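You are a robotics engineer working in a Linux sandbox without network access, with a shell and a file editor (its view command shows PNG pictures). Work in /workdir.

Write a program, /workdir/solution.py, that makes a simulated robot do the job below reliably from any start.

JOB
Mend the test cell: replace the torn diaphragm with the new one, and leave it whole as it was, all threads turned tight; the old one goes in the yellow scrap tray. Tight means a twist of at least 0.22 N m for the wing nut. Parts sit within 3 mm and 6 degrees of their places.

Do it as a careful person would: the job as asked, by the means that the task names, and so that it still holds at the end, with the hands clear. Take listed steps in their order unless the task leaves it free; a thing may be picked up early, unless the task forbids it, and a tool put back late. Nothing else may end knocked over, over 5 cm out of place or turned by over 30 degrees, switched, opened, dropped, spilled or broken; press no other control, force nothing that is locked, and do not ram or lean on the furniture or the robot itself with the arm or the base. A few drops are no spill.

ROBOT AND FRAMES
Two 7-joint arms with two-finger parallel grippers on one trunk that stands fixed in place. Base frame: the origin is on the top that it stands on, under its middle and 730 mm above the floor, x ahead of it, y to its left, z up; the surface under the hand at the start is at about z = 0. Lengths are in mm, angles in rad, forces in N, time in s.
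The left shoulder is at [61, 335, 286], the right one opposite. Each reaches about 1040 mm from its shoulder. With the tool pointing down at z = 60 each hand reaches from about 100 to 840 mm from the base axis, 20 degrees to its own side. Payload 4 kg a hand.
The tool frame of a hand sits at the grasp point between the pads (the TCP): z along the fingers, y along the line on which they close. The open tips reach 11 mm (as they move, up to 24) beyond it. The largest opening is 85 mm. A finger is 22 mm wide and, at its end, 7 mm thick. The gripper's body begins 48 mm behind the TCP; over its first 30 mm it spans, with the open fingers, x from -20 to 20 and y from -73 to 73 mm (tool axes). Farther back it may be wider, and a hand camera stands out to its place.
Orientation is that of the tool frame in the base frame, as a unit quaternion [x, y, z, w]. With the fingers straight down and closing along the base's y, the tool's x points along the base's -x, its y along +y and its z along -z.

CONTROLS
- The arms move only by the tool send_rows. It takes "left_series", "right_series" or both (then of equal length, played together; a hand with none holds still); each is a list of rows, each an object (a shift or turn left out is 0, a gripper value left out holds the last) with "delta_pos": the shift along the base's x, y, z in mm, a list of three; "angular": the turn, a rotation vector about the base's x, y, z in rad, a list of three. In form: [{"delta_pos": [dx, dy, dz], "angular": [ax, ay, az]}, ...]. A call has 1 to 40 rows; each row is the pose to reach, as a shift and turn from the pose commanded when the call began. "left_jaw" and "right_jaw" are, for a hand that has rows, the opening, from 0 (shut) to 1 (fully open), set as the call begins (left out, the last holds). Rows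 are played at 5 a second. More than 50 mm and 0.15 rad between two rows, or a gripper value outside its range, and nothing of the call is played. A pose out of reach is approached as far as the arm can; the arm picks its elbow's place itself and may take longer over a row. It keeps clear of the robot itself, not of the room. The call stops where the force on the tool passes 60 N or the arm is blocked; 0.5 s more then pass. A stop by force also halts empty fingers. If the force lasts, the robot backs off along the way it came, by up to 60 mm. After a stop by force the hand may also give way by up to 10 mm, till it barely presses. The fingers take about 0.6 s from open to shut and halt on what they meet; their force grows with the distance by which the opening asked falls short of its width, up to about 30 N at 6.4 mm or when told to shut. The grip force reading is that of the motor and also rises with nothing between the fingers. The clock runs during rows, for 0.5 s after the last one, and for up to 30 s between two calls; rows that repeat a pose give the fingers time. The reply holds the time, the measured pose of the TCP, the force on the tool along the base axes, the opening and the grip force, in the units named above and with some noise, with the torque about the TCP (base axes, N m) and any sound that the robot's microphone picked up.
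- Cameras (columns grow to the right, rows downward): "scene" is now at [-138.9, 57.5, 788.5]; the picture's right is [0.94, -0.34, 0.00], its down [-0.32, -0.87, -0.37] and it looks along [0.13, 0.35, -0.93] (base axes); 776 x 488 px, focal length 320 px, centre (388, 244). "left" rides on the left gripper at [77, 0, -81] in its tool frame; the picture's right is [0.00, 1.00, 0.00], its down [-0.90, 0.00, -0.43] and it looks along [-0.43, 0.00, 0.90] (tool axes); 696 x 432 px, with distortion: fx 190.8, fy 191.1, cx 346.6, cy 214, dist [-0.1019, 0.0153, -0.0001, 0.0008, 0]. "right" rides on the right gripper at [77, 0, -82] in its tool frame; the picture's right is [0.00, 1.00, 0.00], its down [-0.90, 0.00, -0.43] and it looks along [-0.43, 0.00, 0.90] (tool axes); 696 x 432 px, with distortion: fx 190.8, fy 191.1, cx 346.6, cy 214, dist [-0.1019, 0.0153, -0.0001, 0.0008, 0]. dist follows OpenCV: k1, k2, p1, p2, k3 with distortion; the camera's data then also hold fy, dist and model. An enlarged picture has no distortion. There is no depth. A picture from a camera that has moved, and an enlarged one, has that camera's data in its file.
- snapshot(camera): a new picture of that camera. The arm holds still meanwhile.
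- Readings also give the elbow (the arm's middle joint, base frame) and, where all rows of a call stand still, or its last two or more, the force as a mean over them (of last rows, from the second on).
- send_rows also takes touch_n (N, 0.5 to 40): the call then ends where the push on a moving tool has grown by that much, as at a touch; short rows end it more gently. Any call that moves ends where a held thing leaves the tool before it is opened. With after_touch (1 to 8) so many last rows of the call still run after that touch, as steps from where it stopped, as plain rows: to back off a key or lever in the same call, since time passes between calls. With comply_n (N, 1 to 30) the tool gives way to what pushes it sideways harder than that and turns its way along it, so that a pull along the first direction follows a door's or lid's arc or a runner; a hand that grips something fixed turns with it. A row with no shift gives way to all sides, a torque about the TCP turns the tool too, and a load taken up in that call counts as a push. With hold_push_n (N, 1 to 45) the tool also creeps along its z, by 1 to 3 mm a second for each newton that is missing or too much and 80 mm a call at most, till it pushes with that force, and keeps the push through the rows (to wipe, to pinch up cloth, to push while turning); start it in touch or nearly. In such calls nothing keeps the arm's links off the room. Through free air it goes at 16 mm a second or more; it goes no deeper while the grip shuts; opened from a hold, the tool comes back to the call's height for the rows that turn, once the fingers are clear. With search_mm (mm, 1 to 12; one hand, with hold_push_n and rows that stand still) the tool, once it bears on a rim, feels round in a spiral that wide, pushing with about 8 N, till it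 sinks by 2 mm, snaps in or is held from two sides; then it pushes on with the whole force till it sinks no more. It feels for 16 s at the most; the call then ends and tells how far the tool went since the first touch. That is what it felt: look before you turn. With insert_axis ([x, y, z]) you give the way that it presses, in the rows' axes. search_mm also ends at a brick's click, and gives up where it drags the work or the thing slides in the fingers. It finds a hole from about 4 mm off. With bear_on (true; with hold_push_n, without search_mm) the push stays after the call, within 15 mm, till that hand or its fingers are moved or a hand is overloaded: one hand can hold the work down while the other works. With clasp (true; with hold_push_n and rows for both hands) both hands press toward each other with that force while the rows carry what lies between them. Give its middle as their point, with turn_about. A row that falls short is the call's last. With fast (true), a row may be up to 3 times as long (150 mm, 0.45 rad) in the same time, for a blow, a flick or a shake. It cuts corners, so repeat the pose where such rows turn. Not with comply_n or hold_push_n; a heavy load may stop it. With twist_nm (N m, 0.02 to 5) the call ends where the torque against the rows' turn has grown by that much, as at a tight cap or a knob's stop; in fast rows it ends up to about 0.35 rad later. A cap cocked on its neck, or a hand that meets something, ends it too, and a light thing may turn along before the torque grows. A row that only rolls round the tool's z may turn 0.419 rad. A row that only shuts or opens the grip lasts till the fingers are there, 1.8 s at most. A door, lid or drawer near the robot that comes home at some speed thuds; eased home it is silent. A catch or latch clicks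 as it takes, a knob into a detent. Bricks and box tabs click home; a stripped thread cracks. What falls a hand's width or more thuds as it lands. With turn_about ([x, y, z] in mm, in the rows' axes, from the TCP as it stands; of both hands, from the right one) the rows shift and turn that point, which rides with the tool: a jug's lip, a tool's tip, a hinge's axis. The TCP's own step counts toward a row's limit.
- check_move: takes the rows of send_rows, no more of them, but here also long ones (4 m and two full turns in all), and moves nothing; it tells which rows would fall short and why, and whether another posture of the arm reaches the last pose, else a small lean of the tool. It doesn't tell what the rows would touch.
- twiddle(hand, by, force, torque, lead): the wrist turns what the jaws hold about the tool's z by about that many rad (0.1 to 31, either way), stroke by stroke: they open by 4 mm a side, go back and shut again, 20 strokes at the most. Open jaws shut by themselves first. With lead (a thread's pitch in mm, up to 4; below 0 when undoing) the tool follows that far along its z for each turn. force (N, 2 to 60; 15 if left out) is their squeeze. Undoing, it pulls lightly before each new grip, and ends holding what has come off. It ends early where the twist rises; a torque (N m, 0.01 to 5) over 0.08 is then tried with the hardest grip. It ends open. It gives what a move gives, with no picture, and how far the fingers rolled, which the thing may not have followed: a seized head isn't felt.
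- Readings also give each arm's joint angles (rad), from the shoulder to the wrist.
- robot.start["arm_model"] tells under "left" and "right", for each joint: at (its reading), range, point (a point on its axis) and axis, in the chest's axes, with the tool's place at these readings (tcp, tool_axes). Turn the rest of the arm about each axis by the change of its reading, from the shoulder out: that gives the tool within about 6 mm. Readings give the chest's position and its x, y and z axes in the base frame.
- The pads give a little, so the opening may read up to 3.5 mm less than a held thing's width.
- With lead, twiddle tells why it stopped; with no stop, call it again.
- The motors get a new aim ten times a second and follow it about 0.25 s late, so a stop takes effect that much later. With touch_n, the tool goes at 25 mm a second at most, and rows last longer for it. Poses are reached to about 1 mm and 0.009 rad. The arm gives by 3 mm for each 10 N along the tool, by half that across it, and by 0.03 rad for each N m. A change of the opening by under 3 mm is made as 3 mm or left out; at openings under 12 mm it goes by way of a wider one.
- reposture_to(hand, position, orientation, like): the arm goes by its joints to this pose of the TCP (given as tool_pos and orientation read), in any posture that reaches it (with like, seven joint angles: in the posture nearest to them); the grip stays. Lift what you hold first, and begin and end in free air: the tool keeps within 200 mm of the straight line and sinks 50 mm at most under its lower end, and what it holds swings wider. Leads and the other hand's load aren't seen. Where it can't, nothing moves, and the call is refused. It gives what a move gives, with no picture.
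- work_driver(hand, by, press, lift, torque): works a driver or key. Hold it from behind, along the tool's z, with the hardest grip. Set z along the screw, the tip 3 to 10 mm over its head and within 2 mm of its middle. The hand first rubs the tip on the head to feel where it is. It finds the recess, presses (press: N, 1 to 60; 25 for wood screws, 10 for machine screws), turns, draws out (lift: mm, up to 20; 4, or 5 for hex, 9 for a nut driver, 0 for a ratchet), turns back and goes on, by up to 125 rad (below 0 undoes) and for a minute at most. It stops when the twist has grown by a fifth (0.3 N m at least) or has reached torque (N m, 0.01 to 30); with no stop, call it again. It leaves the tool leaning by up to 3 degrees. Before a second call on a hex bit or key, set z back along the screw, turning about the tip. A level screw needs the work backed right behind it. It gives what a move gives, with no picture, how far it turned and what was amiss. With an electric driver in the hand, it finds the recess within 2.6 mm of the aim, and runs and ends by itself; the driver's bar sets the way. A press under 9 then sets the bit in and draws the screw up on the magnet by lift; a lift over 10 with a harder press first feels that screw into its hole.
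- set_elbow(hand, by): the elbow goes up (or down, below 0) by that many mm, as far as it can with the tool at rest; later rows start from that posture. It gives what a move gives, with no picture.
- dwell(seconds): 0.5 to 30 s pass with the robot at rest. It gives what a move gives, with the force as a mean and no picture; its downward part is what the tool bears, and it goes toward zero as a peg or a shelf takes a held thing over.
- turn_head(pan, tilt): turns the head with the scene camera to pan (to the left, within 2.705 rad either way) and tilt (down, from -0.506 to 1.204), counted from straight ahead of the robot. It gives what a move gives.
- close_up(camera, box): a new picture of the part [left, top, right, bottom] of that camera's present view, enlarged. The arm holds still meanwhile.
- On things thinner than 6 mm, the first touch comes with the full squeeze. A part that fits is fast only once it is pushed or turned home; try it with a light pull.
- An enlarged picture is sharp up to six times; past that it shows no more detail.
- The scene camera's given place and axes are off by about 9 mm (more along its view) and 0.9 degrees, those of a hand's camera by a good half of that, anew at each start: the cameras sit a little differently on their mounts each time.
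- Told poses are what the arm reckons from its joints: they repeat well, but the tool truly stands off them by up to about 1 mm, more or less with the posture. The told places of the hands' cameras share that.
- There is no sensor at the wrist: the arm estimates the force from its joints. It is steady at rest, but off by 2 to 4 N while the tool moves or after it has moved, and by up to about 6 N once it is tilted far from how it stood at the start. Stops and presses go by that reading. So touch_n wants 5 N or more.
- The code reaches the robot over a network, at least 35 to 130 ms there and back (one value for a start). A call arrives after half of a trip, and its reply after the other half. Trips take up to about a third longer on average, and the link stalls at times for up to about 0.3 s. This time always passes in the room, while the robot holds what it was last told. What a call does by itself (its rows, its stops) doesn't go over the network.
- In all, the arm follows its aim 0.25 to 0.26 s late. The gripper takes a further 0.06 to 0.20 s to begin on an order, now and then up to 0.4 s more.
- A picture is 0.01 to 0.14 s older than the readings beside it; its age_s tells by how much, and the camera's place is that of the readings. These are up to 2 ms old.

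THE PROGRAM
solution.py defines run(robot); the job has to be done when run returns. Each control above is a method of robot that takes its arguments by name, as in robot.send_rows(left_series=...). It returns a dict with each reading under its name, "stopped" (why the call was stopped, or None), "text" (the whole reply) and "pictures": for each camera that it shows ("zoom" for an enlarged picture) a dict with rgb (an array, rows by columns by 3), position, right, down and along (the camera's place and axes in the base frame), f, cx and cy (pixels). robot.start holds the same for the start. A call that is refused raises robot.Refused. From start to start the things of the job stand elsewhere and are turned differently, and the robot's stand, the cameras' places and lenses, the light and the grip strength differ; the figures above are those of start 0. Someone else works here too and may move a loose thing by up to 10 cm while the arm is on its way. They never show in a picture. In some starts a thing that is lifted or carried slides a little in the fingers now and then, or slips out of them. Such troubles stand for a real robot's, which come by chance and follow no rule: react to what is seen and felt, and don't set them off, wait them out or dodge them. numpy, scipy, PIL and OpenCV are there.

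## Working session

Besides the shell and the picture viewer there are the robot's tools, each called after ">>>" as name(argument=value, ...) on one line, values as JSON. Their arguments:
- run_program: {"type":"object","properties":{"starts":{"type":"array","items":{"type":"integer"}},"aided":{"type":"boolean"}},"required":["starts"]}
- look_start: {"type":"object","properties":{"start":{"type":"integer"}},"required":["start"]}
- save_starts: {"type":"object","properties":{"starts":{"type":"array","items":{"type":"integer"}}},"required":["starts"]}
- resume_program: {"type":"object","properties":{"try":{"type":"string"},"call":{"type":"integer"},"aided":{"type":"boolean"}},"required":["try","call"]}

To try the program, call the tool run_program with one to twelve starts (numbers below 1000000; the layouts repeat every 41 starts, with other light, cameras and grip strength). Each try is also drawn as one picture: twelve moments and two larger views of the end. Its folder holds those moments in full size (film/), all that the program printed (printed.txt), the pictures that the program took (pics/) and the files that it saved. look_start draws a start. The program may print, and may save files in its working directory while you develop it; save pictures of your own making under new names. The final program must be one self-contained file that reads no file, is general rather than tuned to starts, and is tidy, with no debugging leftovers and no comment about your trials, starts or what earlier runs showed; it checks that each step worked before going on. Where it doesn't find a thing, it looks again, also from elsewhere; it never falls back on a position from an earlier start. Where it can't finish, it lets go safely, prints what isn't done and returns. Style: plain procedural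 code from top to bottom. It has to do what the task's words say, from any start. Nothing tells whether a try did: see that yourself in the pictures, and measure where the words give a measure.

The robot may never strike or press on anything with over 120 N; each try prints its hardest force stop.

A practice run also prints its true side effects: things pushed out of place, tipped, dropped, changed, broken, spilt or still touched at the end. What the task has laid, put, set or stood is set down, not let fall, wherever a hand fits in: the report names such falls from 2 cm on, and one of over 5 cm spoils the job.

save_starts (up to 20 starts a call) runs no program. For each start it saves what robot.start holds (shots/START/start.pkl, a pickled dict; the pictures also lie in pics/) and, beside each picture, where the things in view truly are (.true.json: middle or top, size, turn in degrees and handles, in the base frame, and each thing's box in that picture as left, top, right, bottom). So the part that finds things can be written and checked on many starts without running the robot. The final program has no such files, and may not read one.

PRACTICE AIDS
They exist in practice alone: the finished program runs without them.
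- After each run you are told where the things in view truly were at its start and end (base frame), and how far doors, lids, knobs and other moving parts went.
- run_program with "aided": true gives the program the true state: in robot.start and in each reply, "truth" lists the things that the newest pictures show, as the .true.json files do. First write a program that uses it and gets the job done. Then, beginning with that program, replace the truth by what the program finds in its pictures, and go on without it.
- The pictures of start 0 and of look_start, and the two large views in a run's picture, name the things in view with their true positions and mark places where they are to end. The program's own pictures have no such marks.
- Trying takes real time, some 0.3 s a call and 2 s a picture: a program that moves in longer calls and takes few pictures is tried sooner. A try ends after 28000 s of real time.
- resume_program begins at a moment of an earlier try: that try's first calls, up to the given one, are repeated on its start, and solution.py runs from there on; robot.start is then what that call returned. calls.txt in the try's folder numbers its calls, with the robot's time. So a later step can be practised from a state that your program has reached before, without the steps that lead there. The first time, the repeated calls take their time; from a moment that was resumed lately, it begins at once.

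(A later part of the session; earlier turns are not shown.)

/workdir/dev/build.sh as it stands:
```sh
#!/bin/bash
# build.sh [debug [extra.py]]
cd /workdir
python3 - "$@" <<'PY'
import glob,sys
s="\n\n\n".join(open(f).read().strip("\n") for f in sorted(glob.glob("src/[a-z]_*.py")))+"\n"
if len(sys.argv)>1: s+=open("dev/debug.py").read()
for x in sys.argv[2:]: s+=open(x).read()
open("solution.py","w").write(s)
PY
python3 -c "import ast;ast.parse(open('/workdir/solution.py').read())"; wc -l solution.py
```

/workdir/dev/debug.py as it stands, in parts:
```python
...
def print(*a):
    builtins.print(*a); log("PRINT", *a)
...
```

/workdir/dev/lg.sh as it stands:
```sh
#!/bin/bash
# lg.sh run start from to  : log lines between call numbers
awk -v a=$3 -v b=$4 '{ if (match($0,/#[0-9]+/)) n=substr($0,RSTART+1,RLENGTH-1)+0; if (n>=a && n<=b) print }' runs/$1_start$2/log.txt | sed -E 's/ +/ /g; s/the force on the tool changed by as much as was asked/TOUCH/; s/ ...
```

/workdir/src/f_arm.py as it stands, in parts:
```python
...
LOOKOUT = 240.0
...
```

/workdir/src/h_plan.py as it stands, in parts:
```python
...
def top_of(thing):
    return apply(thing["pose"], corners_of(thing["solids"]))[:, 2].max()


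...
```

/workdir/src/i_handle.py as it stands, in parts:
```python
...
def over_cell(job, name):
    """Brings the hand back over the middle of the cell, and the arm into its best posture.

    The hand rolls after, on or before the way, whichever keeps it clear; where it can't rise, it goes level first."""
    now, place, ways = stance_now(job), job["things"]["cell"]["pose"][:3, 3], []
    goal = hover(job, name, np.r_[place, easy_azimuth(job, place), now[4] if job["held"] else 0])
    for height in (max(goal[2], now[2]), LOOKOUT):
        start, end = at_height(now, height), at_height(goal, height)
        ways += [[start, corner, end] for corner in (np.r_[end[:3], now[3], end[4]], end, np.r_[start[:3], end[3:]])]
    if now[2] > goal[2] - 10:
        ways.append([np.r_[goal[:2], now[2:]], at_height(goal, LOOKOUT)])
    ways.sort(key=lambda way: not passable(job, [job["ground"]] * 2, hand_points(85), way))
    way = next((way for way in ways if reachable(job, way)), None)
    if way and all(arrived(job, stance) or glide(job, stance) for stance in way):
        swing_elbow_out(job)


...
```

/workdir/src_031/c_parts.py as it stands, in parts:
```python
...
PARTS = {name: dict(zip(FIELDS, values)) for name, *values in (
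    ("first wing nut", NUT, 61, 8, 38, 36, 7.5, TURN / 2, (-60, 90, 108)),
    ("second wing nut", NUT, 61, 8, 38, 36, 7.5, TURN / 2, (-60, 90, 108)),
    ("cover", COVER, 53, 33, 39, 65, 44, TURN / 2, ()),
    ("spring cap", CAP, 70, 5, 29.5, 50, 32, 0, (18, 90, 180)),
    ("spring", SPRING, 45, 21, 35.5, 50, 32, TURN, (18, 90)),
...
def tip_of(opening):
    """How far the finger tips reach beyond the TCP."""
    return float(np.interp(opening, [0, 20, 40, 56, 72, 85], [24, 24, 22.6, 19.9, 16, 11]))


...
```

```bash
cd /workdir; cat src/d_vision.py; cat src/b_shapes.py
```

```text
# ------------------------------------------------------------------ vision

def view_of(picture, mount=np.eye(4)):
    """A picture with its camera; mount is the camera's true pose in its told one."""
    told = np.eye(4)
    told[:3] = np.stack([picture[key] for key in ("right", "down", "along", "position")], 1)
    told[:3, :3] = Rotation.from_matrix(told[:3, :3]).as_matrix()
    return {"told": told, "pose": told @ mount, "rgb": np.asarray(picture["rgb"]), "dist": picture.get("dist"),
            "focal": np.array([picture["f"], picture.get("fy", picture["f"])]),
            "centre": np.array([picture["cx"], picture["cy"]]), "fingers": [], "slopes": {}}


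def project(view, points):
    local = apply(inverse(view["pose"]), points)
    flat = local[..., :2] / np.maximum(local[..., 2:], 1e-3)
    if view["dist"] is not None:
        k1, k2, p1, p2, k3 = view["dist"]
        flat = np.clip(flat, -9, 9)
        x, y = flat[..., 0], flat[..., 1]
        r2 = x * x + y * y
        gain = 1 + r2 * (k1 + r2 * (k2 + r2 * k3))
        flat = np.stack([x * gain + 2 * p1 * x * y + p2 * (r2 + 2 * x * x),
                         y * gain + p1 * (r2 + 2 * y * y) + 2 * p2 * x * y], -1)
    return flat * view["focal"] + view["centre"] - 0.5


def in_frame(view, pixels, margin=4):
    rows, columns = view["rgb"].shape[:2]
    return ((pixels >= margin) & (pixels < np.array([columns, rows]) - margin)).all(-1)


def pixels_per_mm(view, point):
    return view["focal"][0] / max(30.0, apply(inverse(view["pose"]), point)[2])


def pick_up(image, pixels):
    """The image's values at any array of pixel places."""
    flat = np.clip(pixels, -5, 5000).astype(np.float32).reshape(-1, pixels.shape[-2], 2)
    values = [cv2.remap(image, flat[i:i + 30000], None, cv2.INTER_LINEAR) for i in range(0, len(flat), 30000)]
    return np.concatenate(values).reshape(pixels.shape[:-1] + image.shape[2:])


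def slopes(view, blur):
    """The picture's structure tensor, in units of its own grain."""
    blur = max(1.0, round(blur * 2) / 2)
    if blur not in view["slopes"]:
        smooth = cv2.GaussianBlur(np.log(view["rgb"].astype(np.float32) + 25), (0, 0), blur)
        dx, dy = (cv2.Sobel(smooth, cv2.CV_32F, *order) for order in ((1, 0), (0, 1)))
        tensor = np.stack([(dx * dx).sum(2), (dx * dy).sum(2), (dy * dy).sum(2)], 2)
        grain = max(np.median(tensor[::3, ::3, 0] + tensor[::3, ::3, 2]), (0.03 / blur) ** 2)
        view["slopes"][blur] = tensor / np.float32(grain)
    return view["slopes"][blur]


def edge_strength(tensor, pixels, normals):
    """How much steeper the picture is across an edge than along it."""
    xx, xy, yy = np.moveaxis(pick_up(tensor, pixels), -1, 0)
    nx, ny = normals[..., 0], normals[..., 1]
    across = np.maximum(xx * nx * nx + 2 * xy * nx * ny + yy * ny * ny, 0)
    return np.maximum(np.sqrt(across) - 1.5 * np.sqrt(np.maximum(xx + yy - across, 0)), 0)


def seen_edges(view, solids, pose, others, gap):
    """The part's edge points and directions, in its own frame, that show in the view."""
    eye = view["pose"][:3, 3]
    lines = [outline(solid, apply(inverse(pose), eye), gap) for solid in solids]
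    points, runs = (np.concatenate(column) for column in zip(*lines))
    keep = in_frame(view, project(view, apply(pose, points)))
    points, runs = points[keep], runs[keep]
    keep = ~hidden(apply(pose, points), eye, [(solids, pose)] + list(others) + view["fingers"])
    return points[keep], runs[keep]


def edges_in_picture(view, pose, points, runs):
    pixels = project(view, apply(pose, points))
    ahead = unit(project(view, apply(pose, points + 0.1 * runs)) - pixels)
    return pixels, ahead[:, ::-1] * (1, -1)


def edge_offsets(view, pixels, normals, reach):
    """For each edge point, the way to the likeliest edge within reach, and a weight."""
    steps = np.linspace(-1, 1, 33) * max(2.0 * reach, 2.5)
    strength = edge_strength(slopes(view, reach / 4), pixels[:, None] + normals[:, None] * steps[:, None],
                             normals[:, None])
    before, here, after = strength[:, :-2], strength[:, 1:-1], strength[:, 2:]
    merit = (here >= before) * (here > after) * here / (here + 4) * np.exp(-0.5 * (steps[1:-1] / max(reach, 1)) ** 2)
    best = np.arange(len(pixels)), merit.argmax(1)
    bend = np.minimum(before[best] - 2 * here[best] + after[best], -1e-6)
    offsets = steps[1:-1][best[1]] + np.clip((before[best] - after[best]) / (2 * bend), -1, 1) * (steps[1] - steps[0])
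    return offsets, merit[best] * (here[best] > 1.5)


def nudged(pose, step, frame):
    """The pose shifted and turned by six numbers in the axes of a frame."""
    return frame @ pose_of(step[:3], step[3:]) @ inverse(frame) @ pose


def fit_step(rows, offsets, weights, reach, total, spread):
    """One robust least-squares step; spread is how far each number may stray from zero."""
    step = np.zeros(len(spread))
    for _ in range(4):
        weight = weights / (1 + ((offsets - rows @ step) / (0.5 * reach)) ** 2) ** 2 / reach ** 2
        step = np.linalg.solve(rows.T @ (rows * weight[:, None]) + np.diag(spread ** -2.0),
                               rows.T @ (weight * offsets) - total / spread ** 2)
    return step


def refine(view, solids, pose, others, spread, frame=None, reaches=(1.0, 0.6, 0.4, 0.3, 0.25), gap=1.5):
    """Draws the part's edges onto those of the picture; gives the pose and how well they match."""
    frame = pose if frame is None else frame
    spread = np.maximum(spread, 1e-6)
    total = np.zeros(6)
    scale = pixels_per_mm(view, pose[:3, 3])
    for i, reach in enumerate(reaches):
        now = nudged(pose, total, frame)
        if i in (0, len(reaches) // 2):
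            points, runs = seen_edges(view, solids, now, others, gap)
        if len(points) < 12:
            return now, 0.0
        pixels, normals = edges_in_picture(view, now, points, runs)
        offsets, weights = edge_offsets(view, pixels, normals, reach * scale)
        rows = np.stack([((project(view, apply(nudged(pose, total + step, frame), points)) - pixels) * normals).sum(1)
                         for step in 1e-4 * np.eye(6)], 1) / 1e-4
        total += fit_step(rows, offsets, weights, max(reach * scale, 1.0), total, spread)
    now = nudged(pose, total, frame)
    offsets, weights = edge_offsets(view, *edges_in_picture(view, now, points, runs), 0.25 * scale)
    return now, float(np.mean(weights * (np.abs(offsets) < max(0.4 * scale, 1.0))))


def search(view, solids, poses, others, shifts, coarse, count=1, gap=2.5):
    """The best few of the poses, each tried at all the shifts, which lie about coarse apart."""
    found = []
    for pose in poses:
        points, runs = seen_edges(view, solids, pose, others, gap)
        if len(points) < 12:
            continue
        normals = edges_in_picture(view, pose, points, runs)[1]
        tensor = slopes(view, 0.6 * coarse * pixels_per_mm(view, pose[:3, 3]))
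        strength = edge_strength(tensor, project(view, apply(pose, points) + shifts[:, None]), normals)
        scores = (strength / (strength + 4)).mean(1)
        for _ in range(count):
            best = scores.argmax()
            found.append((float(scores[best]), shifted(pose, shifts[best])))
            scores[np.linalg.norm(shifts - shifts[best], axis=1) < 2.5 * coarse] = -1
    return [pose for _, pose in sorted(found, key=lambda pair: -pair[0])[:count]]


def best_fit(view, solids, poses, others, spread, reaches, gap=1.5):
    """The best of some rough poses once each is refined, and how well it matches."""
    fits = [refine(view, solids, pose, others, spread, reaches=reaches, gap=gap) for pose in poses]
    return max(fits, key=lambda fit: fit[1], default=(None, 0.0))


def grid(reach, step, one=(1, 0, 0), other=(0, 1, 0)):
    ticks = np.arange(-round(reach / step), round(reach / step) + 1) * step
    return (ticks[:, None, None] * np.array(one) + ticks[None, :, None] * np.array(other)).reshape(-1, 3)


def calibrate(views, solids, guesses):
    """Fits a standing thing's place and yaw together with the camera's mount; guesses has a pose per view.

    Gives the thing's pose, the mount, and how well the views then match."""
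    spread = np.array([1e3, 1e3, 1e3, 6, 6, 8, 0.012, 0.012, 0.012])
    numbers = np.r_[guesses[-1][:2, 3], yaw_of(guesses[-1]), np.zeros(6)]

    def arrange(values):
        for view in views:
            view["pose"] = view["told"] @ pose_of(values[3:6], values[6:])
        return standing((values[0], values[1], 0), values[2])

    def misfit(values):
        pose = arrange(values)
        return np.concatenate([((project(view, apply(pose, points)) - targets) * normals).sum(1)
                               for view, (points, targets, normals) in zip(views, matches)]
                              + [0.3 * (values / spread)[3:]])

    for reaches in ((1, 0.7, 0.5), (2, 1.5, 1, 0.7, 0.5), (0.7, 0.5, 0.4)):
        matches = []
        for view, guess in zip(views, guesses):
            pose = refine(view, solids, guess, [], [3, 3, 3, 0.01, 0.01, 0.03], reaches=reaches, gap=3.0)[0]
            points, runs = seen_edges(view, solids, pose, [], 3.0)
            pixels, normals = edges_in_picture(view, pose, points, runs)
            scale = pixels_per_mm(view, pose[:3, 3])
            offsets, weights = edge_offsets(view, pixels, normals, 0.4 * scale)
            matches.append((points, pixels + offsets[:, None] * normals, normals * weights[:, None] ** 0.5 / scale))
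        numbers = least_squares(misfit, numbers, loss="soft_l1", f_scale=0.15,
                                x_scale=[1, 1, 0.01, 1, 1, 1, 0.01, 0.01, 0.01]).x
        guesses = [arrange(numbers)] * len(views)
    qualities = [refine(view, solids, guesses[0], [], np.zeros(6), reaches=(0.3,), gap=3.0)[1] for view in views]
    return guesses[0], pose_of(numbers[3:6], numbers[6:]), np.median(qualities)


def edge_profiles(view, pose, points, runs):
    """How the picture's edge strength runs across each of a part's edge points, scaled for comparing."""
    pixels, normals = edges_in_picture(view, pose, points, runs)
    scale = pixels_per_mm(view, pose[:3, 3])
    steps = np.linspace(-1.8, 1.8, 19)[:, None] * scale
    strength = edge_strength(slopes(view, 0.25 * scale), pixels[:, None] + normals[:, None] * steps, normals[:, None])
    strength = strength / (strength + 4)
    return unit((strength - strength.mean(1, keepdims=True)).ravel())


# ------------------------------------------------------------------ shapes

def hoops(profile):
    return np.array([r * heading(i * TURN / 16) + z * UP for r, z in profile for i in range(16)])


def lathe(profile, x=0.0):
    """A turned solid from its (radius, height) outline, counter-clockwise."""
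    profile = np.array(profile, float)
    section = np.zeros((500, 200), np.uint8)
    cv2.fillPoly(section, [np.round(profile * 5).astype(np.int32)], 1)
    section = cv2.erode(section, np.ones((3, 3), np.uint8), borderValue=1)
    return {"kind": "lathe", "profile": profile, "at": np.array([x, 0.0, 0.0]), "section": section,
            "corners": hoops(profile) + (x, 0, 0)}


def prism(one_face, other_face):
    faces = np.array([one_face, other_face], float)
    corners = faces.reshape(-1, 3)
    return {"kind": "prism", "faces": faces, "planes": ConvexHull(corners).equations, "corners": corners}


def block(x0, x1, y0, y1, z0, z1):
    corners = [(x0, y0), (x1, y0), (x1, y1), (x0, y1)]
    return prism([(x, y, z0) for x, y in corners], [(x, y, z1) for x, y in corners])


def coil(radius, wire, turns, heights):
    """A wound wire whose middle has these heights after these turns."""
    return {"kind": "coil", "radius": radius, "wire": wire, "turns": turns, "heights": heights,
            "corners": hoops([(radius + wire, heights[0] - wire), (radius + wire, heights[-1] + wire)])}


def corners_of(solids):
    return np.concatenate([solid["corners"] for solid in solids])


def inside(solid, points):
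    if solid["kind"] == "prism":
        return (points @ solid["planes"][:, :3].T + solid["planes"][:, 3]).max(-1) < -0.15
    if solid["kind"] == "lathe":
        local = points - solid["at"]
        r = np.clip(np.hypot(local[..., 0], local[..., 1]) * 5 + 0.5, 0, 199).astype(int)
        z = np.clip(local[..., 2] * 5 + 0.5, 0, 499).astype(int)
        return (solid["section"][z, r] > 0) & (local[..., 2] > 0.2)
    laps = np.arctan2(points[..., 1:2], points[..., :1]) / TURN % 1 + np.arange(solid["turns"][-1])
    above = np.abs(points[..., 2:] - np.interp(laps, solid["turns"], solid["heights"])).min(-1)
    return np.hypot(np.hypot(points[..., 0], points[..., 1]) - solid["radius"], above) < solid["wire"] - 0.25


def along_line(a, b, gap):
    count = int(np.linalg.norm(b - a) / gap)
    share = (np.arange(count)[:, None] + 0.5) / max(count, 1)
    return a + share * (b - a), np.tile(unit(b - a), (count, 1))


def outline(solid, eye, gap):
    """Points and directions along the edges and contours that an eye may see."""
    lines = []
    if solid["kind"] == "prism":
        one, other = solid["faces"]
        for i in range(len(one)):
            for a, b in ((one[i - 1], one[i]), (other[i - 1], other[i]), (one[i], other[i])):
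                lines.append(along_line(a, b, gap))
    elif solid["kind"] == "lathe":
        sight = eye - solid["at"]
        for (r0, z0), (r, z) in zip(np.roll(solid["profile"], 1, 0), solid["profile"]):
            angles = np.linspace(0, TURN, int(TURN * r / gap), endpoint=False)
            out = np.stack([np.cos(angles), np.sin(angles), 0 * angles], 1)
            lines.append((solid["at"] + r * out + z * UP, np.cross(UP, out)))
            if r == r0 and z > z0 and math.hypot(*sight[:2]) > r > 0:
                for side in (-1, 1):
                    rim = heading(bearing(sight) + side * math.acos(r / math.hypot(*sight[:2])))
                    lines.append(along_line(solid["at"] + r * rim + z0 * UP, solid["at"] + r * rim + z * UP, gap))
    else:
        laps = np.linspace(0, solid["turns"][-1], int(solid["turns"][-1] * TURN * solid["radius"] / gap))
        core = np.stack([solid["radius"] * np.cos(TURN * laps), solid["radius"] * np.sin(TURN * laps),
                         np.interp(laps, solid["turns"], solid["heights"])], 1)
        run = unit(np.gradient(core, axis=0))
        out = unit(np.cross(run, eye - core)) * solid["wire"]
        lines += [(core + out, run), (core - out, run)]
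    return np.concatenate([line[0] for line in lines]), np.concatenate([line[1] for line in lines])


def hidden(points, eye, bodies):
    """Which points lie behind or in one of the bodies, given as (solids, pose)."""
    steps = 0.7 * 1.11 ** np.arange(50) + 0.35 * np.arange(50)
    rays = points[:, None] + unit(eye - points)[:, None] * steps[:, None]
    rays = np.where((steps < np.linalg.norm(eye - points, axis=1)[:, None])[..., None], rays, eye)
    covered = np.zeros(len(points), bool)
    for solids, pose in bodies:
        local = apply(inverse(pose), rays)
        for solid in solids:
            covered[~covered] = inside(solid, local[~covered]).any(1)
    return covered
```

```bash
cd /workdir; python3 dev/res.py 034_start103 282 282 'over_cell(job,"piston"); print("AT", stance_now(job), reading(job,"elbow"), elbow_astray(job)); job["held"]=None'
```

```text
1909 solution.py
```

>>> resume_program(try="033_start103", call=290)

```text
start 103: the program ran to its end; ended at 529 s after 4 calls; force stops 0; side effects: none; picture: runs/037_start103/film.png
truly, at the start (base frame, mm): new diaphragm middle [133.0, 71.0, 10.0], turned -174.0 degrees; clamp ring middle [226.0, 226.0, 46.0], turned -135.0 degrees; cell cover middle [226.0, 226.0, 72.0], turned -135.0 degrees; wing nut middle [274.0, 274.0, 75.0], turned -135.0 degrees; wing nut middle [178.0, 178.0, 75.0], turned -135.0 degrees; yellow scrap tray top [392.0, 350.0, 4.0], turned -135.0 degrees; leaflet middle [493.0, 99.0, 133.0], turned -150.0 degrees; scrap tray middle [392.0, 350.0, 14.0], turned -135.0 degrees; air hose middle [459.0, 657.0, 3.0]; air hose middle [530.0, 587.0, 3.0]
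truly, at the end (base frame, mm): new diaphragm middle [133.0, 71.0, 10.0], turned -174.0 degrees; clamp ring middle [226.0, 226.0, 46.0], turned -135.0 degrees; piston middle [226.0, 226.0, 53.0], turned -135.0 degrees; spring middle [107.0, 220.0, 15.0], turned -180.0 degrees; spring cap middle [8.0, 192.0, 8.0], turned -150.0 degrees; cell cover middle [206.0, 332.0, 19.0], turned -135.0 degrees; wing nut middle [110.0, 138.0, 14.0], turned -135.0 degrees; wing nut middle [59.0, 180.0, 14.0], turned 45.0 degrees; torn diaphragm middle [226.0, 226.0, 46.0], turned -135.0 degrees; yellow scrap tray top [392.0, 350.0, 4.0], turned -135.0 degrees; scrap tray middle [392.0, 350.0, 14.0], turned -135.0 degrees; stud cap middle [-148.0, 4.0, 12.0], turned -125.0 degrees; cable grommet middle [-194.0, 51.0, 15.0], turned -127.0 degrees; blanking plug middle [-55.0, -89.0, 12.0], turned -146.0 degrees; leaflet middle [499.0, 94.0, 133.0], turned -148.0 degrees; gaiter middle [-105.0, -137.0, 18.0], turned -137.0 degrees
AT [105.1 218.8 117.5  -0.    0. ] [296.1, 18.9, 277.1] -1.653042730764188
```

```bash
cd /workdir; dev/lg.sh 037 103 0 900 420 | head -30; cat runs/037_start103/calls.txt | tail -5; python3 - <<'PY'
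exec(open('/workdir/dev/mp.py').read().split("if __name__")[0])
job=pickle.load(open('runs/034_start103/s0282_carry.pkl','rb'))
for n,t in job['things'].items(): print(n,t['pose'][:3,3],top_of(t))
PY
```

```text
 > over_cell ['piston'] #282
 #284 send1 t527 [105.1 218.8 117.5] az0.0 F [0.3, 0.8, 0.1] Tz -0.07 o 49.7 e277 j3 -2.07 j7 -2.33 
 < over_cell ['piston'] #284 False checks 1 cpu 0.0
 PRINT AT [105.1 218.8 117.5 -0. 0. ] [296.1, 18.9, 277.1] -1.653042730764188
 > clear_away [] #284
 #285 send3 t528 [105.1 218.8 117.5] az0.0 F [0.3, 0.8, 0.2] Tz -0.07 o 69.5 e277 j3 -2.07 j7 -2.33 
 #286 send3 t529 [105. 218.7 123.7] az0.0 F [0.5, 0.1, -0.3] Tz 0.02 o 69.5 e282 j3 -2.07 j7 -2.33 SHORT right hand out of reach, approached as far as the arm can: row 1 (row 1: the arm would meet the other arm; short by 28.0 mm and 0.0 rad)
 < clear_away [] #286 False cpu 0.0
290 525.5 s close_up
291 525.8 s check_move
292 526.6 s send_rows
293 528.4 s send_rows
294 529.1 s send_rows
cell [225.98 225.06   0.  ] 69.0
first wing nut [405.79 243.06   0.  ] 28.000000000656218
second wing nut [ 87.44 186.76   0.  ] 28.000000000255106
cover [-85.74 155.86   0.  ] 38.0000000041094
spring cap [154.82 253.79  -0.  ] 16.000000000550546
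spring [ 32.24 180.35  -0.  ] 30.00000000050784
piston [225.98 225.06  39.  ] 66.0
clamp ring [225.98 225.06  39.  ] 53.0
torn diaphragm [225.98 225.06  36.  ] 55.0
tray [392.98 349.06   0.  ] 28.0
new diaphragm [132.98  69.06   0.  ] 19.0
```

```bash
cd /workdir; cp src_031/i_handle.py src/i_handle.py; python3 - <<'PY'
p='src/i_handle.py'; s=open(p).read()
old='''    for height in (max(goal[2], now[2]), LOOKOUT):
'''
new='''    least = goal[2] if job["held"] else goal[2] - PARTS[name]["grip"] + tip_of(0)
    for height in (max(least, now[2]), LOOKOUT):
'''
assert old in s
open(p,'w').write(s.replace(old,new))
PY
python3 dev/res.py 034_start103 282 282 'over_cell(job,"piston"); print("AT", stance_now(job), reading(job,"elbow"), elbow_astray(job)); job["held"]=None'
```

```text
1908 solution.py
```

>>> resume_program(try="033_start103", call=290)

```text
start 103: the program ran to its end; ended at 535 s after 6 calls; force stops 0; side effects: none; picture: runs/038_start103/film.png
truly, at the start (base frame, mm): new diaphragm middle [133.0, 71.0, 10.0], turned -174.0 degrees; clamp ring middle [226.0, 226.0, 46.0], turned -135.0 degrees; cell cover middle [226.0, 226.0, 72.0], turned -135.0 degrees; wing nut middle [274.0, 274.0, 75.0], turned -135.0 degrees; wing nut middle [178.0, 178.0, 75.0], turned -135.0 degrees; yellow scrap tray top [392.0, 350.0, 4.0], turned -135.0 degrees; leaflet middle [493.0, 99.0, 133.0], turned -150.0 degrees; scrap tray middle [392.0, 350.0, 14.0], turned -135.0 degrees; air hose middle [459.0, 657.0, 3.0]; air hose middle [530.0, 587.0, 3.0]
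truly, at the end (base frame, mm): new diaphragm middle [133.0, 71.0, 10.0], turned -174.0 degrees; clamp ring middle [226.0, 226.0, 46.0], turned -135.0 degrees; piston middle [226.0, 226.0, 53.0], turned -135.0 degrees; spring middle [107.0, 220.0, 15.0], turned -180.0 degrees; spring cap middle [8.0, 192.0, 8.0], turned -150.0 degrees; cell cover middle [206.0, 332.0, 19.0], turned -135.0 degrees; wing nut middle [110.0, 138.0, 14.0], turned -135.0 degrees; wing nut middle [59.0, 180.0, 14.0], turned 45.0 degrees; torn diaphragm middle [226.0, 226.0, 46.0], turned -135.0 degrees; yellow scrap tray top [392.0, 350.0, 4.0], turned -135.0 degrees; scrap tray middle [392.0, 350.0, 14.0], turned -135.0 degrees; leaflet middle [499.0, 94.0, 133.0], turned -148.0 degrees
AT [225.8  225.3  241.4    0.67   0.  ] [222.9, -87.1, 588.0] 0.0170526103410661
```

```bash
cd /workdir; dev/lg.sh 038 103 0 900 420 | head -30
```

```text
 > over_cell ['piston'] #282
 #284 send3 t527 [226.3 225.1 117.5] az0.0 F [0.0, 0.2, 1.9] Tz -0.16 o 49.7 e363 j3 -1.71 j7 -2.03 
 #285 send6 t529 [226.4 225.3 118.8] az38.4 F [-0.2, 0.4, 0.6] Tz -0.02 o 49.7 e370 j3 -1.68 j7 -1.36 
 #286 send3 t530 [225.8 225.1 241.1] az38.3 F [-1.1, 0.5, 0.6] Tz -0.05 o 49.7 e476 j3 -1.57 j7 -1.23 
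 #287 repo0 t533 [225.8 225.3 241.4] az38.2 F [-2.0, 0.5, 0.3] Tz 0.01 o 49.7 e588 j3 -0.63 j7 -0.87 
 < over_cell ['piston'] #287 False checks 1 cpu 0.1
 PRINT AT [225.8 225.3 241.4 0.67 0. ] [222.9, -87.1, 588.0] 0.0170526103410661
 > clear_away [] #287
 #288 send3 t535 [226. 225.1 241.3] az38.2 F [-0.9, 0.3, 0.4] Tz -0.06 o 69.5 e590 j3 -0.64 j7 -0.87 
 < clear_away [] #288 False cpu 0.0
```

```bash
cd /workdir; dev/build.sh debug; SLIP=0.02 MISS=0.1 python3 dev/mock.py 0 36 2>&1 | tail; grep -c -E "DEBUGERR|Traceback" /tmp/mk/log.txt; dev/build.sh; cp solution.py dev/solution_clean_039.py; awk 'length>120' solution.py
```

```text
1869 solution.py
The first wing nut has slipped out of the fingers.
The test cell is mended and the torn diaphragm lies in the tray.
0 469 107 3073 18.7
The spring has slipped out of the fingers.
Stopped: the second wing nut doesn't sit on the cover. Not done: tighten the wing nuts.
36 472 78 3149 14.3
0
1744 solution.py
```

>>> run_program(starts=[144,152,136,146,147,116,117,118,119,121,122,124])

```text
start 144: the program ran to its end; ended at 1182 s after 685 calls; force stops 0; side effects: none; picture: runs/039_start144/film.png
truly, at the start (base frame, mm): new diaphragm middle [133.0, 71.0, 10.0], turned -174.0 degrees; clamp ring middle [226.0, 226.0, 46.0], turned -135.0 degrees; cell cover middle [226.0, 226.0, 72.0], turned -135.0 degrees; wing nut middle [274.0, 274.0, 75.0], turned -135.0 degrees; wing nut middle [178.0, 178.0, 75.0], turned -135.0 degrees; yellow scrap tray top [392.0, 350.0, 4.0], turned -135.0 degrees; leaflet middle [493.0, 99.0, 133.0], turned -150.0 degrees; scrap tray middle [392.0, 350.0, 14.0], turned -135.0 degrees; air hose middle [530.0, 587.0, 3.0]; air hose middle [459.0, 657.0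, 3.0]; hose plug middle [581.0, 669.0, 8.0], turned 103.0 degrees; hose plug middle [612.0, 638.0, 8.0], turned -32.0 degrees; hose plug middle [542.0, 708.0, 8.0], turned -19.0 degrees
truly, at the end (base frame, mm): new diaphragm middle [226.0, 227.0, 45.0], turned -158.0 degrees; cell cover middle [226.0, 227.0, 72.0], turned -135.0 degrees; wing nut middle [274.0, 274.0, 75.0], turned -27.0 degrees; wing nut middle [178.0, 178.0, 75.0], turned 41.0 degrees; torn diaphragm middle [390.0, 336.0, 14.0], turned -120.0 degrees; yellow scrap tray top [393.0, 350.0, 4.0], turned -135.0 degrees; leaflet middle [493.0, 99.0, 133.0], turned -150.0 degrees; scrap tray middle [393.0, 350.0, 14.0], turned -135.0 degrees; stud cap middle [-102.0, -42.0, 12.0], turned -133.0 degrees; stud cap middle [-148.0, 4.0, 12.0], turned -125.0 degrees; cable grommet middle [-194.0, 51.0, 15.0], turned -127.0 degrees
The test cell is mended and the torn diaphragm lies in the tray.

start 152: the program ran to its end; ended at 1099 s after 673 calls; force stops 0; side effects: none; picture: runs/039_start152/film.png
truly, at the start (base frame, mm): new diaphragm middle [31.0, 178.0, 10.0], turned 30.0 degrees; clamp ring middle [156.0, 156.0, 46.0], turned -135.0 degrees; cell cover middle [156.0, 156.0, 72.0], turned -135.0 degrees; wing nut middle [204.0, 204.0, 75.0], turned -135.0 degrees; wing nut middle [107.0, 107.0, 75.0], turned -135.0 degrees; yellow scrap tray top [322.0, 279.0, 4.0], turned -135.0 degrees; leaflet middle [367.0, 38.0, 133.0], turned -128.0 degrees; air hose middle [459.0, 516.0, 3.0]; air hose middle [388.0, 586.0, 3.0]; scrap tray middle [322.0, 279.0, 14.0], turned -135.0 degrees; hose plug middle [511.0, 598.0, 8.0], turned 103.0 degrees; hose plug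 middle [471.0, 638.0, 8.0], turned -19.0 degrees; hose plug middle [542.0, 567.0, 8.0], turned -32.0 degrees; hose plug middle [440.0, 669.0, 8.0], turned 122.0 degrees
truly, at the end (base frame, mm): new diaphragm middle [156.0, 156.0, 45.0], turned 15.0 degrees; cell cover middle [155.0, 155.0, 72.0], turned -135.0 degrees; wing nut middle [204.0, 204.0, 75.0], turned 169.0 degrees; wing nut middle [107.0, 107.0, 75.0], turned 35.0 degrees; torn diaphragm middle [324.0, 281.0, 14.0], turned -150.0 degrees; yellow scrap tray top [322.0, 280.0, 4.0], turned -135.0 degrees; leaflet middle [367.0, 38.0, 133.0], turned -128.0 degrees; scrap tray middle [322.0, 280.0, 14.0], turned -135.0 degrees; stud cap middle [-172.0, -113.0, 12.0], turned -133.0 degrees; blanking plug middle [-126.0, -160.0, 12.0], turned -146.0 degrees; hose plug middle [440.0, 669.0, 8.0], turned 122.0 degrees; air hose middle [388.0, 586.0, 3.0]; hose plug middle [471.0, 638.0, 8.0], turned -19.0 degrees
The test cell is mended and the torn diaphragm lies in the tray.

start 136: the program ran to its end; ended at 1189 s after 714 calls; force stops 0; side effects: none; picture: runs/039_start136/film.png
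truly, at the start (base frame, mm): new diaphragm middle [36.0, 136.0, 10.0], turned -79.0 degrees; clamp ring middle [226.0, 226.0, 46.0], turned -135.0 degrees; cell cover middle [226.0, 226.0, 72.0], turned -135.0 degrees; wing nut middle [274.0, 274.0, 75.0], turned -135.0 degrees; wing nut middle [178.0, 178.0, 75.0], turned -135.0 degrees; yellow scrap tray top [392.0, 350.0, 4.0], turned -135.0 degrees; leaflet middle [396.0, 19.0, 133.0], turned -128.0 degrees; air hose middle [459.0, 657.0, 3.0]; air hose middle [530.0, 587.0, 3.0]; hose plug middle [542.0, 708.0, 8.0], turned -19.0 degrees; hose plug middle [511.0, 740.0, 8.0], turned 122.0 degrees; hose plug middle [581.0, 669.0, 8.0], turned 103.0 degrees; hose plug middle [612.0, 638.0, 8.0], turned -32.0 degrees; scrap tray middle [392.0, 350.0, 14.0], turned -135.0 degrees
truly, at the end (base frame, mm): clamp ring middle [226.0, 227.0, 46.0], turned -90.0 degrees; cell cover middle [225.0, 226.0, 72.0], turned -135.0 degrees; wing nut middle [274.0, 274.0, 75.0], turned -77.0 degrees; wing nut middle [178.0, 178.0, 75.0], turned 30.0 degrees; torn diaphragm middle [383.0, 342.0, 14.0], turned -121.0 degrees; yellow scrap tray top [392.0, 350.0, 4.0], turned -135.0 degrees; leaflet middle [396.0, 19.0, 133.0], turned -128.0 degrees; scrap tray middle [392.0, 350.0, 14.0], turned -135.0 degrees; stud cap middle [-102.0, -42.0, 12.0], turned -133.0 degrees; stud cap middle [-148.0, 4.0, 12.0], turned -125.0 degrees
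The test cell is mended and the torn diaphragm lies in the tray.

start 146: the program ran to its end; ended at 1187 s after 665 calls; force stops 0; side effects: none; picture: runs/039_start146/film.png
truly, at the start (base frame, mm): new diaphragm middle [89.0, 58.0, 10.0], turned 39.0 degrees; clamp ring middle [156.0, 226.0, 46.0], turned -135.0 degrees; cell cover middle [156.0, 226.0, 72.0], turned -135.0 degrees; wing nut middle [204.0, 274.0, 75.0], turned -135.0 degrees; wing nut middle [107.0, 178.0, 75.0], turned -135.0 degrees; yellow scrap tray top [322.0, 350.0, 4.0], turned -135.0 degrees; leaflet middle [392.0, 83.0, 133.0], turned -122.0 degrees; scrap tray middle [322.0, 350.0, 14.0], turned -135.0 degrees; air hose middle [459.0, 587.0, 3.0]; air hose middle [388.0, 657.0, 3.0]; hose plug middle [542.0, 638.0, 8.0], turned -32.0 degrees; hose plug middle [511.0, 669.0, 8.0], turned 103.0 degrees; hose plug middle [471.0, 708.0, 8.0], turned -19.0 degrees; hose plug middle [440.0, 740.0, 8.0], turned 122.0 degrees
truly, at the end (base frame, mm): cell cover middle [156.0, 226.0, 72.0], turned -134.0 degrees; wing nut middle [204.0, 274.0, 75.0], turned -18.0 degrees; wing nut middle [107.0, 178.0, 75.0], turned 42.0 degrees; torn diaphragm middle [316.0, 321.0, 14.0], turned -180.0 degrees; yellow scrap tray top [322.0, 350.0, 4.0], turned -135.0 degrees; leaflet middle [392.0, 83.0, 133.0], turned -122.0 degrees; scrap tray middle [322.0, 350.0, 14.0], turned -135.0 degrees; stud cap middle [-172.0, -42.0, 12.0], turned -133.0 degrees
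The test cell is mended and the torn diaphragm lies in the tray.

start 147: the program ran to its end; ended at 1211 s after 686 calls; force stops 0; side effects: none; picture: runs/039_start147/film.png
truly, at the start (base frame, mm): new diaphragm middle [98.0, 94.0, 10.0], turned -70.0 degrees; clamp ring middle [226.0, 226.0, 46.0], turned -135.0 degrees; cell cover middle [226.0, 226.0, 72.0], turned -135.0 degrees; wing nut middle [274.0, 274.0, 75.0], turned -135.0 degrees; wing nut middle [178.0, 178.0, 75.0], turned -135.0 degrees; yellow scrap tray top [392.0, 350.0, 4.0], turned -135.0 degrees; leaflet middle [423.0, 70.0, 133.0], turned -136.0 degrees; air hose middle [459.0, 657.0, 3.0]; air hose middle [530.0, 587.0, 3.0]; hose plug middle [542.0, 708.0, 8.0], turned -19.0 degrees; hose plug middle [511.0, 740.0, 8.0], turned 122.0 degrees; hose plug middle [581.0, 669.0, 8.0], turned 103.0 degrees; hose plug middle [612.0, 638.0, 8.0], turned -32.0 degrees; scrap tray middle [392.0, 350.0, 14.0], turned -135.0 degrees
truly, at the end (base frame, mm): clamp ring middle [225.0, 227.0, 46.0], turned -125.0 degrees; cell cover middle [226.0, 227.0, 72.0], turned -135.0 degrees; wing nut middle [274.0, 274.0, 75.0], turned -101.0 degrees; wing nut middle [178.0, 178.0, 75.0], turned -75.0 degrees; torn diaphragm middle [390.0, 335.0, 14.0], turned -121.0 degrees; yellow scrap tray top [393.0, 350.0, 4.0], turned -135.0 degrees; leaflet middle [423.0, 70.0, 133.0], turned -136.0 degrees; scrap tray middle [393.0, 350.0, 14.0], turned -135.0 degrees; stud cap middle [-102.0, -42.0, 12.0], turned -133.0 degrees; stud cap middle [-148.0, 4.0, 12.0], turned -125.0 degrees; cable grommet middle [-194.0, 51.0, 15.0], turned -127.0 degrees
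The test cell is mended and the torn diaphragm lies in the tray.

start 116: the program ran to its end; ended at 1209 s after 734 calls; force stops 0; side effects: none; picture: runs/039_start116/film.png
truly, at the start (base frame, mm): new diaphragm middle [46.0, 217.0, 10.0], turned 61.0 degrees; clamp ring middle [226.0, 226.0, 46.0], turned -135.0 degrees; cell cover middle [226.0, 226.0, 72.0], turned -135.0 degrees; wing nut middle [274.0, 274.0, 75.0], turned -135.0 degrees; wing nut middle [178.0, 178.0, 75.0], turned -135.0 degrees; yellow scrap tray top [392.0, 350.0, 4.0], turned -135.0 degrees; air hose middle [459.0, 657.0, 3.0]; air hose middle [530.0, 587.0, 3.0]; hose plug middle [542.0, 708.0, 8.0], turned -19.0 degrees; hose plug middle [581.0, 669.0, 8.0], turned 103.0 degrees; leaflet middle [462.0, 131.0, 133.0], turned -134.0 degrees; hose plug middle [511.0, 740.0, 8.0], turned 122.0 degrees; hose plug middle [612.0, 638.0, 8.0], turned -32.0 degrees; scrap tray middle [392.0, 350.0, 14.0], turned -135.0 degrees
truly, at the end (base frame, mm): clamp ring middle [226.0, 227.0, 46.0], turned -136.0 degrees; cell cover middle [226.0, 227.0, 72.0], turned -134.0 degrees; wing nut middle [274.0, 274.0, 75.0], turned -12.0 degrees; wing nut middle [178.0, 178.0, 75.0], turned 35.0 degrees; torn diaphragm middle [390.0, 336.0, 14.0], turned -120.0 degrees; yellow scrap tray top [393.0, 350.0, 4.0], turned -135.0 degrees; leaflet middle [462.0, 131.0, 133.0], turned -134.0 degrees; scrap tray middle [393.0, 350.0, 14.0], turned -135.0 degrees; stud cap middle [-102.0, -42.0, 12.0], turned -133.0 degrees; blanking plug middle [-55.0, -89.0, 12.0], turned -146.0 degrees; stud cap middle [-148.0, 4.0, 12.0], turned -125.0 degrees; cable grommet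 middle [-194.0, 51.0, 15.0], turned -127.0 degrees
The test cell is mended and the torn diaphragm lies in the tray.

start 117: the program ran to its end; ended at 1372 s after 816 calls; force stops 0; side effects: none; picture: runs/039_start117/film.png
truly, at the start (base frame, mm): new diaphragm middle [52.0, 167.0, 10.0], turned -95.0 degrees; clamp ring middle [191.0, 262.0, 46.0], turned -135.0 degrees; cell cover middle [191.0, 262.0, 72.0], turned -135.0 degrees; wing nut middle [239.0, 310.0, 75.0], turned -135.0 degrees; wing nut middle [143.0, 214.0, 75.0], turned -135.0 degrees; yellow scrap tray top [357.0, 385.0, 4.0], turned -135.0 degrees; leaflet middle [414.0, 57.0, 133.0], turned -137.0 degrees; scrap tray middle [357.0, 385.0, 14.0], turned -135.0 degrees; air hose middle [494.0, 622.0, 3.0]; air hose middle [424.0, 692.0, 3.0]; hose plug middle [546.0, 704.0, 8.0], turned 103.0 degrees; hose plug middle [577.0, 673.0, 8.0], turned -32.0 degrees; hose plug middle [506.0, 744.0, 8.0], turned -19.0 degrees
truly, at the end (base frame, mm): new diaphragm middle [190.0, 263.0, 45.0], turned -110.0 degrees; cell cover middle [190.0, 262.0, 72.0], turned -135.0 degrees; wing nut middle [239.0, 310.0, 75.0], turned 127.0 degrees; wing nut middle [143.0, 214.0, 75.0], turned 133.0 degrees; torn diaphragm middle [357.0, 387.0, 14.0], turned -136.0 degrees; yellow scrap tray top [357.0, 385.0, 4.0], turned -135.0 degrees; leaflet middle [414.0, 57.0, 133.0], turned -137.0 degrees; scrap tray middle [357.0, 385.0, 14.0], turned -135.0 degrees; stud cap middle [-137.0, -7.0, 12.0], turned -133.0 degrees; stud cap middle [-183.0, 40.0, 12.0], turned -125.0 degrees; cable grommet middle [-230.0, 86.0, 15.0], turned -127.0 degrees
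The test cell is mended and the torn diaphragm lies in the tray.

start 118: the program ran to its end; ended at 1162 s after 686 calls; force stops 0; side effects: none; picture: runs/039_start118/film.png
truly, at the start (base frame, mm): new diaphragm middle [277.0, 227.0, 10.0], turned -81.0 degrees; clamp ring middle [191.0, 262.0, 46.0], turned -135.0 degrees; cell cover middle [191.0, 262.0, 72.0], turned -135.0 degrees; wing nut middle [239.0, 310.0, 75.0], turned -135.0 degrees; wing nut middle [143.0, 214.0, 75.0], turned -135.0 degrees; yellow scrap tray top [357.0, 385.0, 4.0], turned -135.0 degrees; leaflet middle [401.0, 93.0, 133.0], turned -143.0 degrees; air hose middle [494.0, 622.0, 3.0]; scrap tray middle [357.0, 385.0, 14.0], turned -135.0 degrees; air hose middle [424.0, 692.0, 3.0]; hose plug middle [577.0, 673.0, 8.0], turned -32.0 degrees; hose plug middle [546.0, 704.0, 8.0], turned 103.0 degrees; hose plug middle [506.0, 744.0, 8.0], turned -19.0 degrees; hose plug middle [475.0, 775.0, 8.0], turned 122.0 degrees
truly, at the end (base frame, mm): new diaphragm middle [191.0, 262.0, 45.0], turned -65.0 degrees; cell cover middle [190.0, 261.0, 72.0], turned -135.0 degrees; wing nut middle [239.0, 310.0, 75.0], turned 83.0 degrees; wing nut middle [143.0, 213.0, 75.0], turned 37.0 degrees; torn diaphragm middle [357.0, 385.0, 14.0], turned -136.0 degrees; yellow scrap tray top [357.0, 385.0, 4.0], turned -135.0 degrees; leaflet middle [401.0, 93.0, 133.0], turned -143.0 degrees; scrap tray middle [357.0, 385.0, 14.0], turned -135.0 degrees; stud cap middle [-137.0, -7.0, 12.0], turned -133.0 degrees; stud cap middle [-183.0, 40.0, 12.0], turned -125.0 degrees; cable grommet middle [-230.0, 86.0, 15.0], turned -127.0 degrees
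The test cell is mended and the torn diaphragm lies in the tray.

start 119: the program ran to its end; ended at 1139 s after 675 calls; force stops 0; side effects: none; picture: runs/039_start119/film.png
truly, at the start (base frame, mm): new diaphragm middle [33.0, 161.0, 10.0], turned -173.0 degrees; clamp ring middle [156.0, 156.0, 46.0], turned -135.0 degrees; cell cover middle [156.0, 156.0, 72.0], turned -135.0 degrees; wing nut middle [204.0, 204.0, 75.0], turned -135.0 degrees; wing nut middle [107.0, 107.0, 75.0], turned -135.0 degrees; yellow scrap tray top [322.0, 279.0, 4.0], turned -135.0 degrees; leaflet middle [401.0, 6.0, 133.0], turned -138.0 degrees; air hose middle [459.0, 516.0, 3.0]; air hose middle [388.0, 586.0, 3.0]; hose plug middle [511.0, 598.0, 8.0], turned 103.0 degrees; hose plug middle [471.0, 638.0, 8.0], turned -19.0 degrees; hose plug middle [542.0, 567.0, 8.0], turned -32.0 degrees; hose plug middle [440.0, 669.0, 8.0], turned 122.0 degrees; scrap tray middle [322.0, 279.0, 14.0], turned -135.0 degrees
truly, at the end (base frame, mm): cell cover middle [155.0, 155.0, 72.0], turned -135.0 degrees; wing nut middle [204.0, 204.0, 75.0], turned 171.0 degrees; wing nut middle [107.0, 107.0, 75.0], turned 4.0 degrees; torn diaphragm middle [323.0, 280.0, 14.0], turned -150.0 degrees; yellow scrap tray top [322.0, 280.0, 4.0], turned -135.0 degrees; leaflet middle [401.0, 6.0, 133.0], turned -138.0 degrees; scrap tray middle [322.0, 280.0, 14.0], turned -135.0 degrees; blanking plug middle [-126.0, -160.0, 12.0], turned -146.0 degrees; stud cap middle [-219.0, -66.0, 12.0], turned -125.0 degrees; hose plug middle [440.0, 669.0, 8.0], turned 122.0 degrees; air hose middle [388.0, 586.0, 3.0]; hose plug middle [471.0, 638.0, 8.0], turned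 -19.0 degrees; cable grommet middle [-265.0, -20.0, 15.0], turned -127.0 degrees
The test cell is mended and the torn diaphragm lies in the tray.

start 121: the program ran to its end; ended at 1198 s after 694 calls; force stops 0; side effects: none; picture: runs/039_start121/film.png
truly, at the start (base frame, mm): new diaphragm middle [258.0, -544.0, 10.0], turned -113.0 degrees; clamp ring middle [339.0, -481.0, 46.0], turned -45.0 degrees; cell cover middle [339.0, -481.0, 72.0], turned -45.0 degrees; wing nut middle [291.0, -433.0, 75.0], turned -45.0 degrees; wing nut middle [388.0, -529.0, 75.0], turned -45.0 degrees; yellow scrap tray top [216.0, -315.0, 4.0], turned -45.0 degrees; leaflet middle [415.0, -206.0, 133.0], turned -47.0 degrees; stud cap middle [608.0, -809.0, 12.0], turned -43.0 degrees; blanking plug middle [655.0, -762.0, 12.0], turned -56.0 degrees; stud cap middle [562.0, -855.0, 12.0], turned -35.0 degrees
truly, at the end (base frame, mm): new diaphragm middle [339.0, -480.0, 45.0], turned -99.0 degrees; clamp ring middle [339.0, -480.0, 46.0], turned -45.0 degrees; cell cover middle [340.0, -481.0, 72.0], turned -45.0 degrees; wing nut middle [291.0, -433.0, 75.0], turned -103.0 degrees; wing nut middle [388.0, -529.0, 75.0], turned 64.0 degrees; torn diaphragm middle [222.0, -309.0, 14.0], turned -134.0 degrees; yellow scrap tray top [216.0, -315.0, 4.0], turned -45.0 degrees; scrap tray middle [216.0, -315.0, 14.0], turned -45.0 degrees; leaflet middle [415.0, -206.0, 133.0], turned -47.0 degrees
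The test cell is mended and the torn diaphragm lies in the tray.

start 122: the program ran to its end; ended at 1148 s after 676 calls; force stops 0; side effects: none; picture: runs/039_start122/film.png
truly, at the start (base frame, mm): new diaphragm middle [4.0, 154.0, 10.0], turned 36.0 degrees; clamp ring middle [156.0, 226.0, 46.0], turned -135.0 degrees; cell cover middle [156.0, 226.0, 72.0], turned -135.0 degrees; wing nut middle [204.0, 274.0, 75.0], turned -135.0 degrees; wing nut middle [107.0, 178.0, 75.0], turned -135.0 degrees; yellow scrap tray top [322.0, 350.0, 4.0], turned -135.0 degrees; leaflet middle [383.0, 110.0, 133.0], turned -126.0 degrees; scrap tray middle [322.0, 350.0, 14.0], turned -135.0 degrees; air hose middle [459.0, 587.0, 3.0]; air hose middle [388.0, 657.0, 3.0]; hose plug middle [542.0, 638.0, 8.0], turned -32.0 degrees; hose plug middle [511.0, 669.0, 8.0], turned 103.0 degrees; hose plug middle [471.0, 708.0, 8.0], turned -19.0 degrees; hose plug middle [440.0, 740.0, 8.0], turned 122.0 degrees
truly, at the end (base frame, mm): cell cover middle [156.0, 226.0, 72.0], turned -134.0 degrees; wing nut middle [204.0, 274.0, 75.0], turned -26.0 degrees; wing nut middle [107.0, 178.0, 75.0], turned 45.0 degrees; torn diaphragm middle [316.0, 320.0, 14.0], turned -92.0 degrees; yellow scrap tray top [322.0, 350.0, 4.0], turned -135.0 degrees; leaflet middle [383.0, 110.0, 133.0], turned -126.0 degrees; scrap tray middle [322.0, 350.0, 14.0], turned -135.0 degrees; stud cap middle [-172.0, -42.0, 12.0], turned -133.0 degrees
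The test cell is mended and the torn diaphragm lies in the tray.

start 124: the program ran to its end; ended at 1252 s after 725 calls; force stops 0; side effects: none; picture: runs/039_start124/film.png
truly, at the start (base frame, mm): new diaphragm middle [81.0, 86.0, 10.0], turned -63.0 degrees; clamp ring middle [226.0, 226.0, 46.0], turned -135.0 degrees; cell cover middle [226.0, 226.0, 72.0], turned -135.0 degrees; wing nut middle [274.0, 274.0, 75.0], turned -135.0 degrees; wing nut middle [178.0, 178.0, 75.0], turned -135.0 degrees; yellow scrap tray top [392.0, 350.0, 4.0], turned -135.0 degrees; leaflet middle [418.0, 64.0, 133.0], turned -127.0 degrees; scrap tray middle [392.0, 350.0, 14.0], turned -135.0 degrees; air hose middle [530.0, 587.0, 3.0]; air hose middle [459.0, 657.0, 3.0]; hose plug middle [612.0, 638.0, 8.0], turned -32.0 degrees; hose plug middle [581.0, 669.0, 8.0], turned 103.0 degrees
truly, at the end (base frame, mm): new diaphragm middle [227.0, 227.0, 45.0], turned -63.0 degrees; cell cover middle [227.0, 226.0, 72.0], turned -136.0 degrees; wing nut middle [274.0, 274.0, 75.0], turned -101.0 degrees; wing nut middle [178.0, 178.0, 75.0], turned -77.0 degrees; torn diaphragm middle [390.0, 336.0, 14.0], turned -120.0 degrees; yellow scrap tray top [393.0, 350.0, 4.0], turned -135.0 degrees; leaflet middle [418.0, 64.0, 133.0], turned -127.0 degrees; scrap tray middle [393.0, 350.0, 14.0], turned -135.0 degrees; stud cap middle [-102.0, -42.0, 12.0], turned -133.0 degrees; blanking plug middle [-55.0, -89.0, 12.0], turned -146.0 degrees; stud cap middle [-148.0, 4.0, 12.0], turned -125.0 degrees; cable grommet middle [-194.0, 51.0, 15.0], turned -127.0 degrees
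The test cell is mended and the torn diaphragm lies in the tray.
```

```bash
cd /workdir; cat dev/fin.py; python3 dev/fin.py 039 144 152 136 146 147 116; cp pics/m.png pics/m1.png; python3 dev/fin.py 039 117 118 119 121 122 124; cp pics/m.png pics/m2.png
```

```text
"""fin.py run start... : close-ups after each release in the cell"""
import sys, glob, json, re, numpy as np, cv2
run=sys.argv[1]; rows=[]
for s in sys.argv[2:]:
    d='/workdir/runs/%s_start%s/pics/'%(run,s); Z=[]
    for p in sorted(glob.glob(d+'*_zoom.json'), key=lambda p:int(re.findall(r'(\d+)_zoom',p)[0])):
        j=json.load(open(p)); im=cv2.imread(p[:-4]+'png'); h,w=im.shape[:2]
        R=np.array([j['right'],j['down'],j['along']]).T; e=np.array(j['position'])
        ray=R@np.array([(w/2-j['cx'])/j['f'],(h/2-j['cy'])/j['f'],1])
        Z.append((int(re.findall(r'(\d+)_zoom',p)[0]),e,ray,im))
    hit=lambda z,h: (z[1]+z[2]*(h-z[1][2])/z[2][2])[:2]
    cell=np.median([hit(z,40) for z in Z[1:6]],0)
    near=[z for z in Z if min(np.linalg.norm(hit(z,h)-cell) for h in (45,53,60,72,78))<9 ]
    last=near[-6:]
    ims=[]
    for z in last+[Z[-1]]:
        h,w=z[3].shape[:2]; im=cv2.resize(z[3][:, (w-h)//2:(w+h)//2] if w>h else z[3],(250,250),interpolation=cv2.INTER_AREA)
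        cv2.putText(im,'%s #%d'%(s,z[0]),(4,16),0,0.55,(0,255,255),2); ims.append(im)
    ims+=[np.zeros((250,250,3),np.uint8)]*(7-len(ims))
    rows.append(np.hstack(ims))
cv2.imwrite('/workdir/pics/m.png',np.vstack(rows))
```

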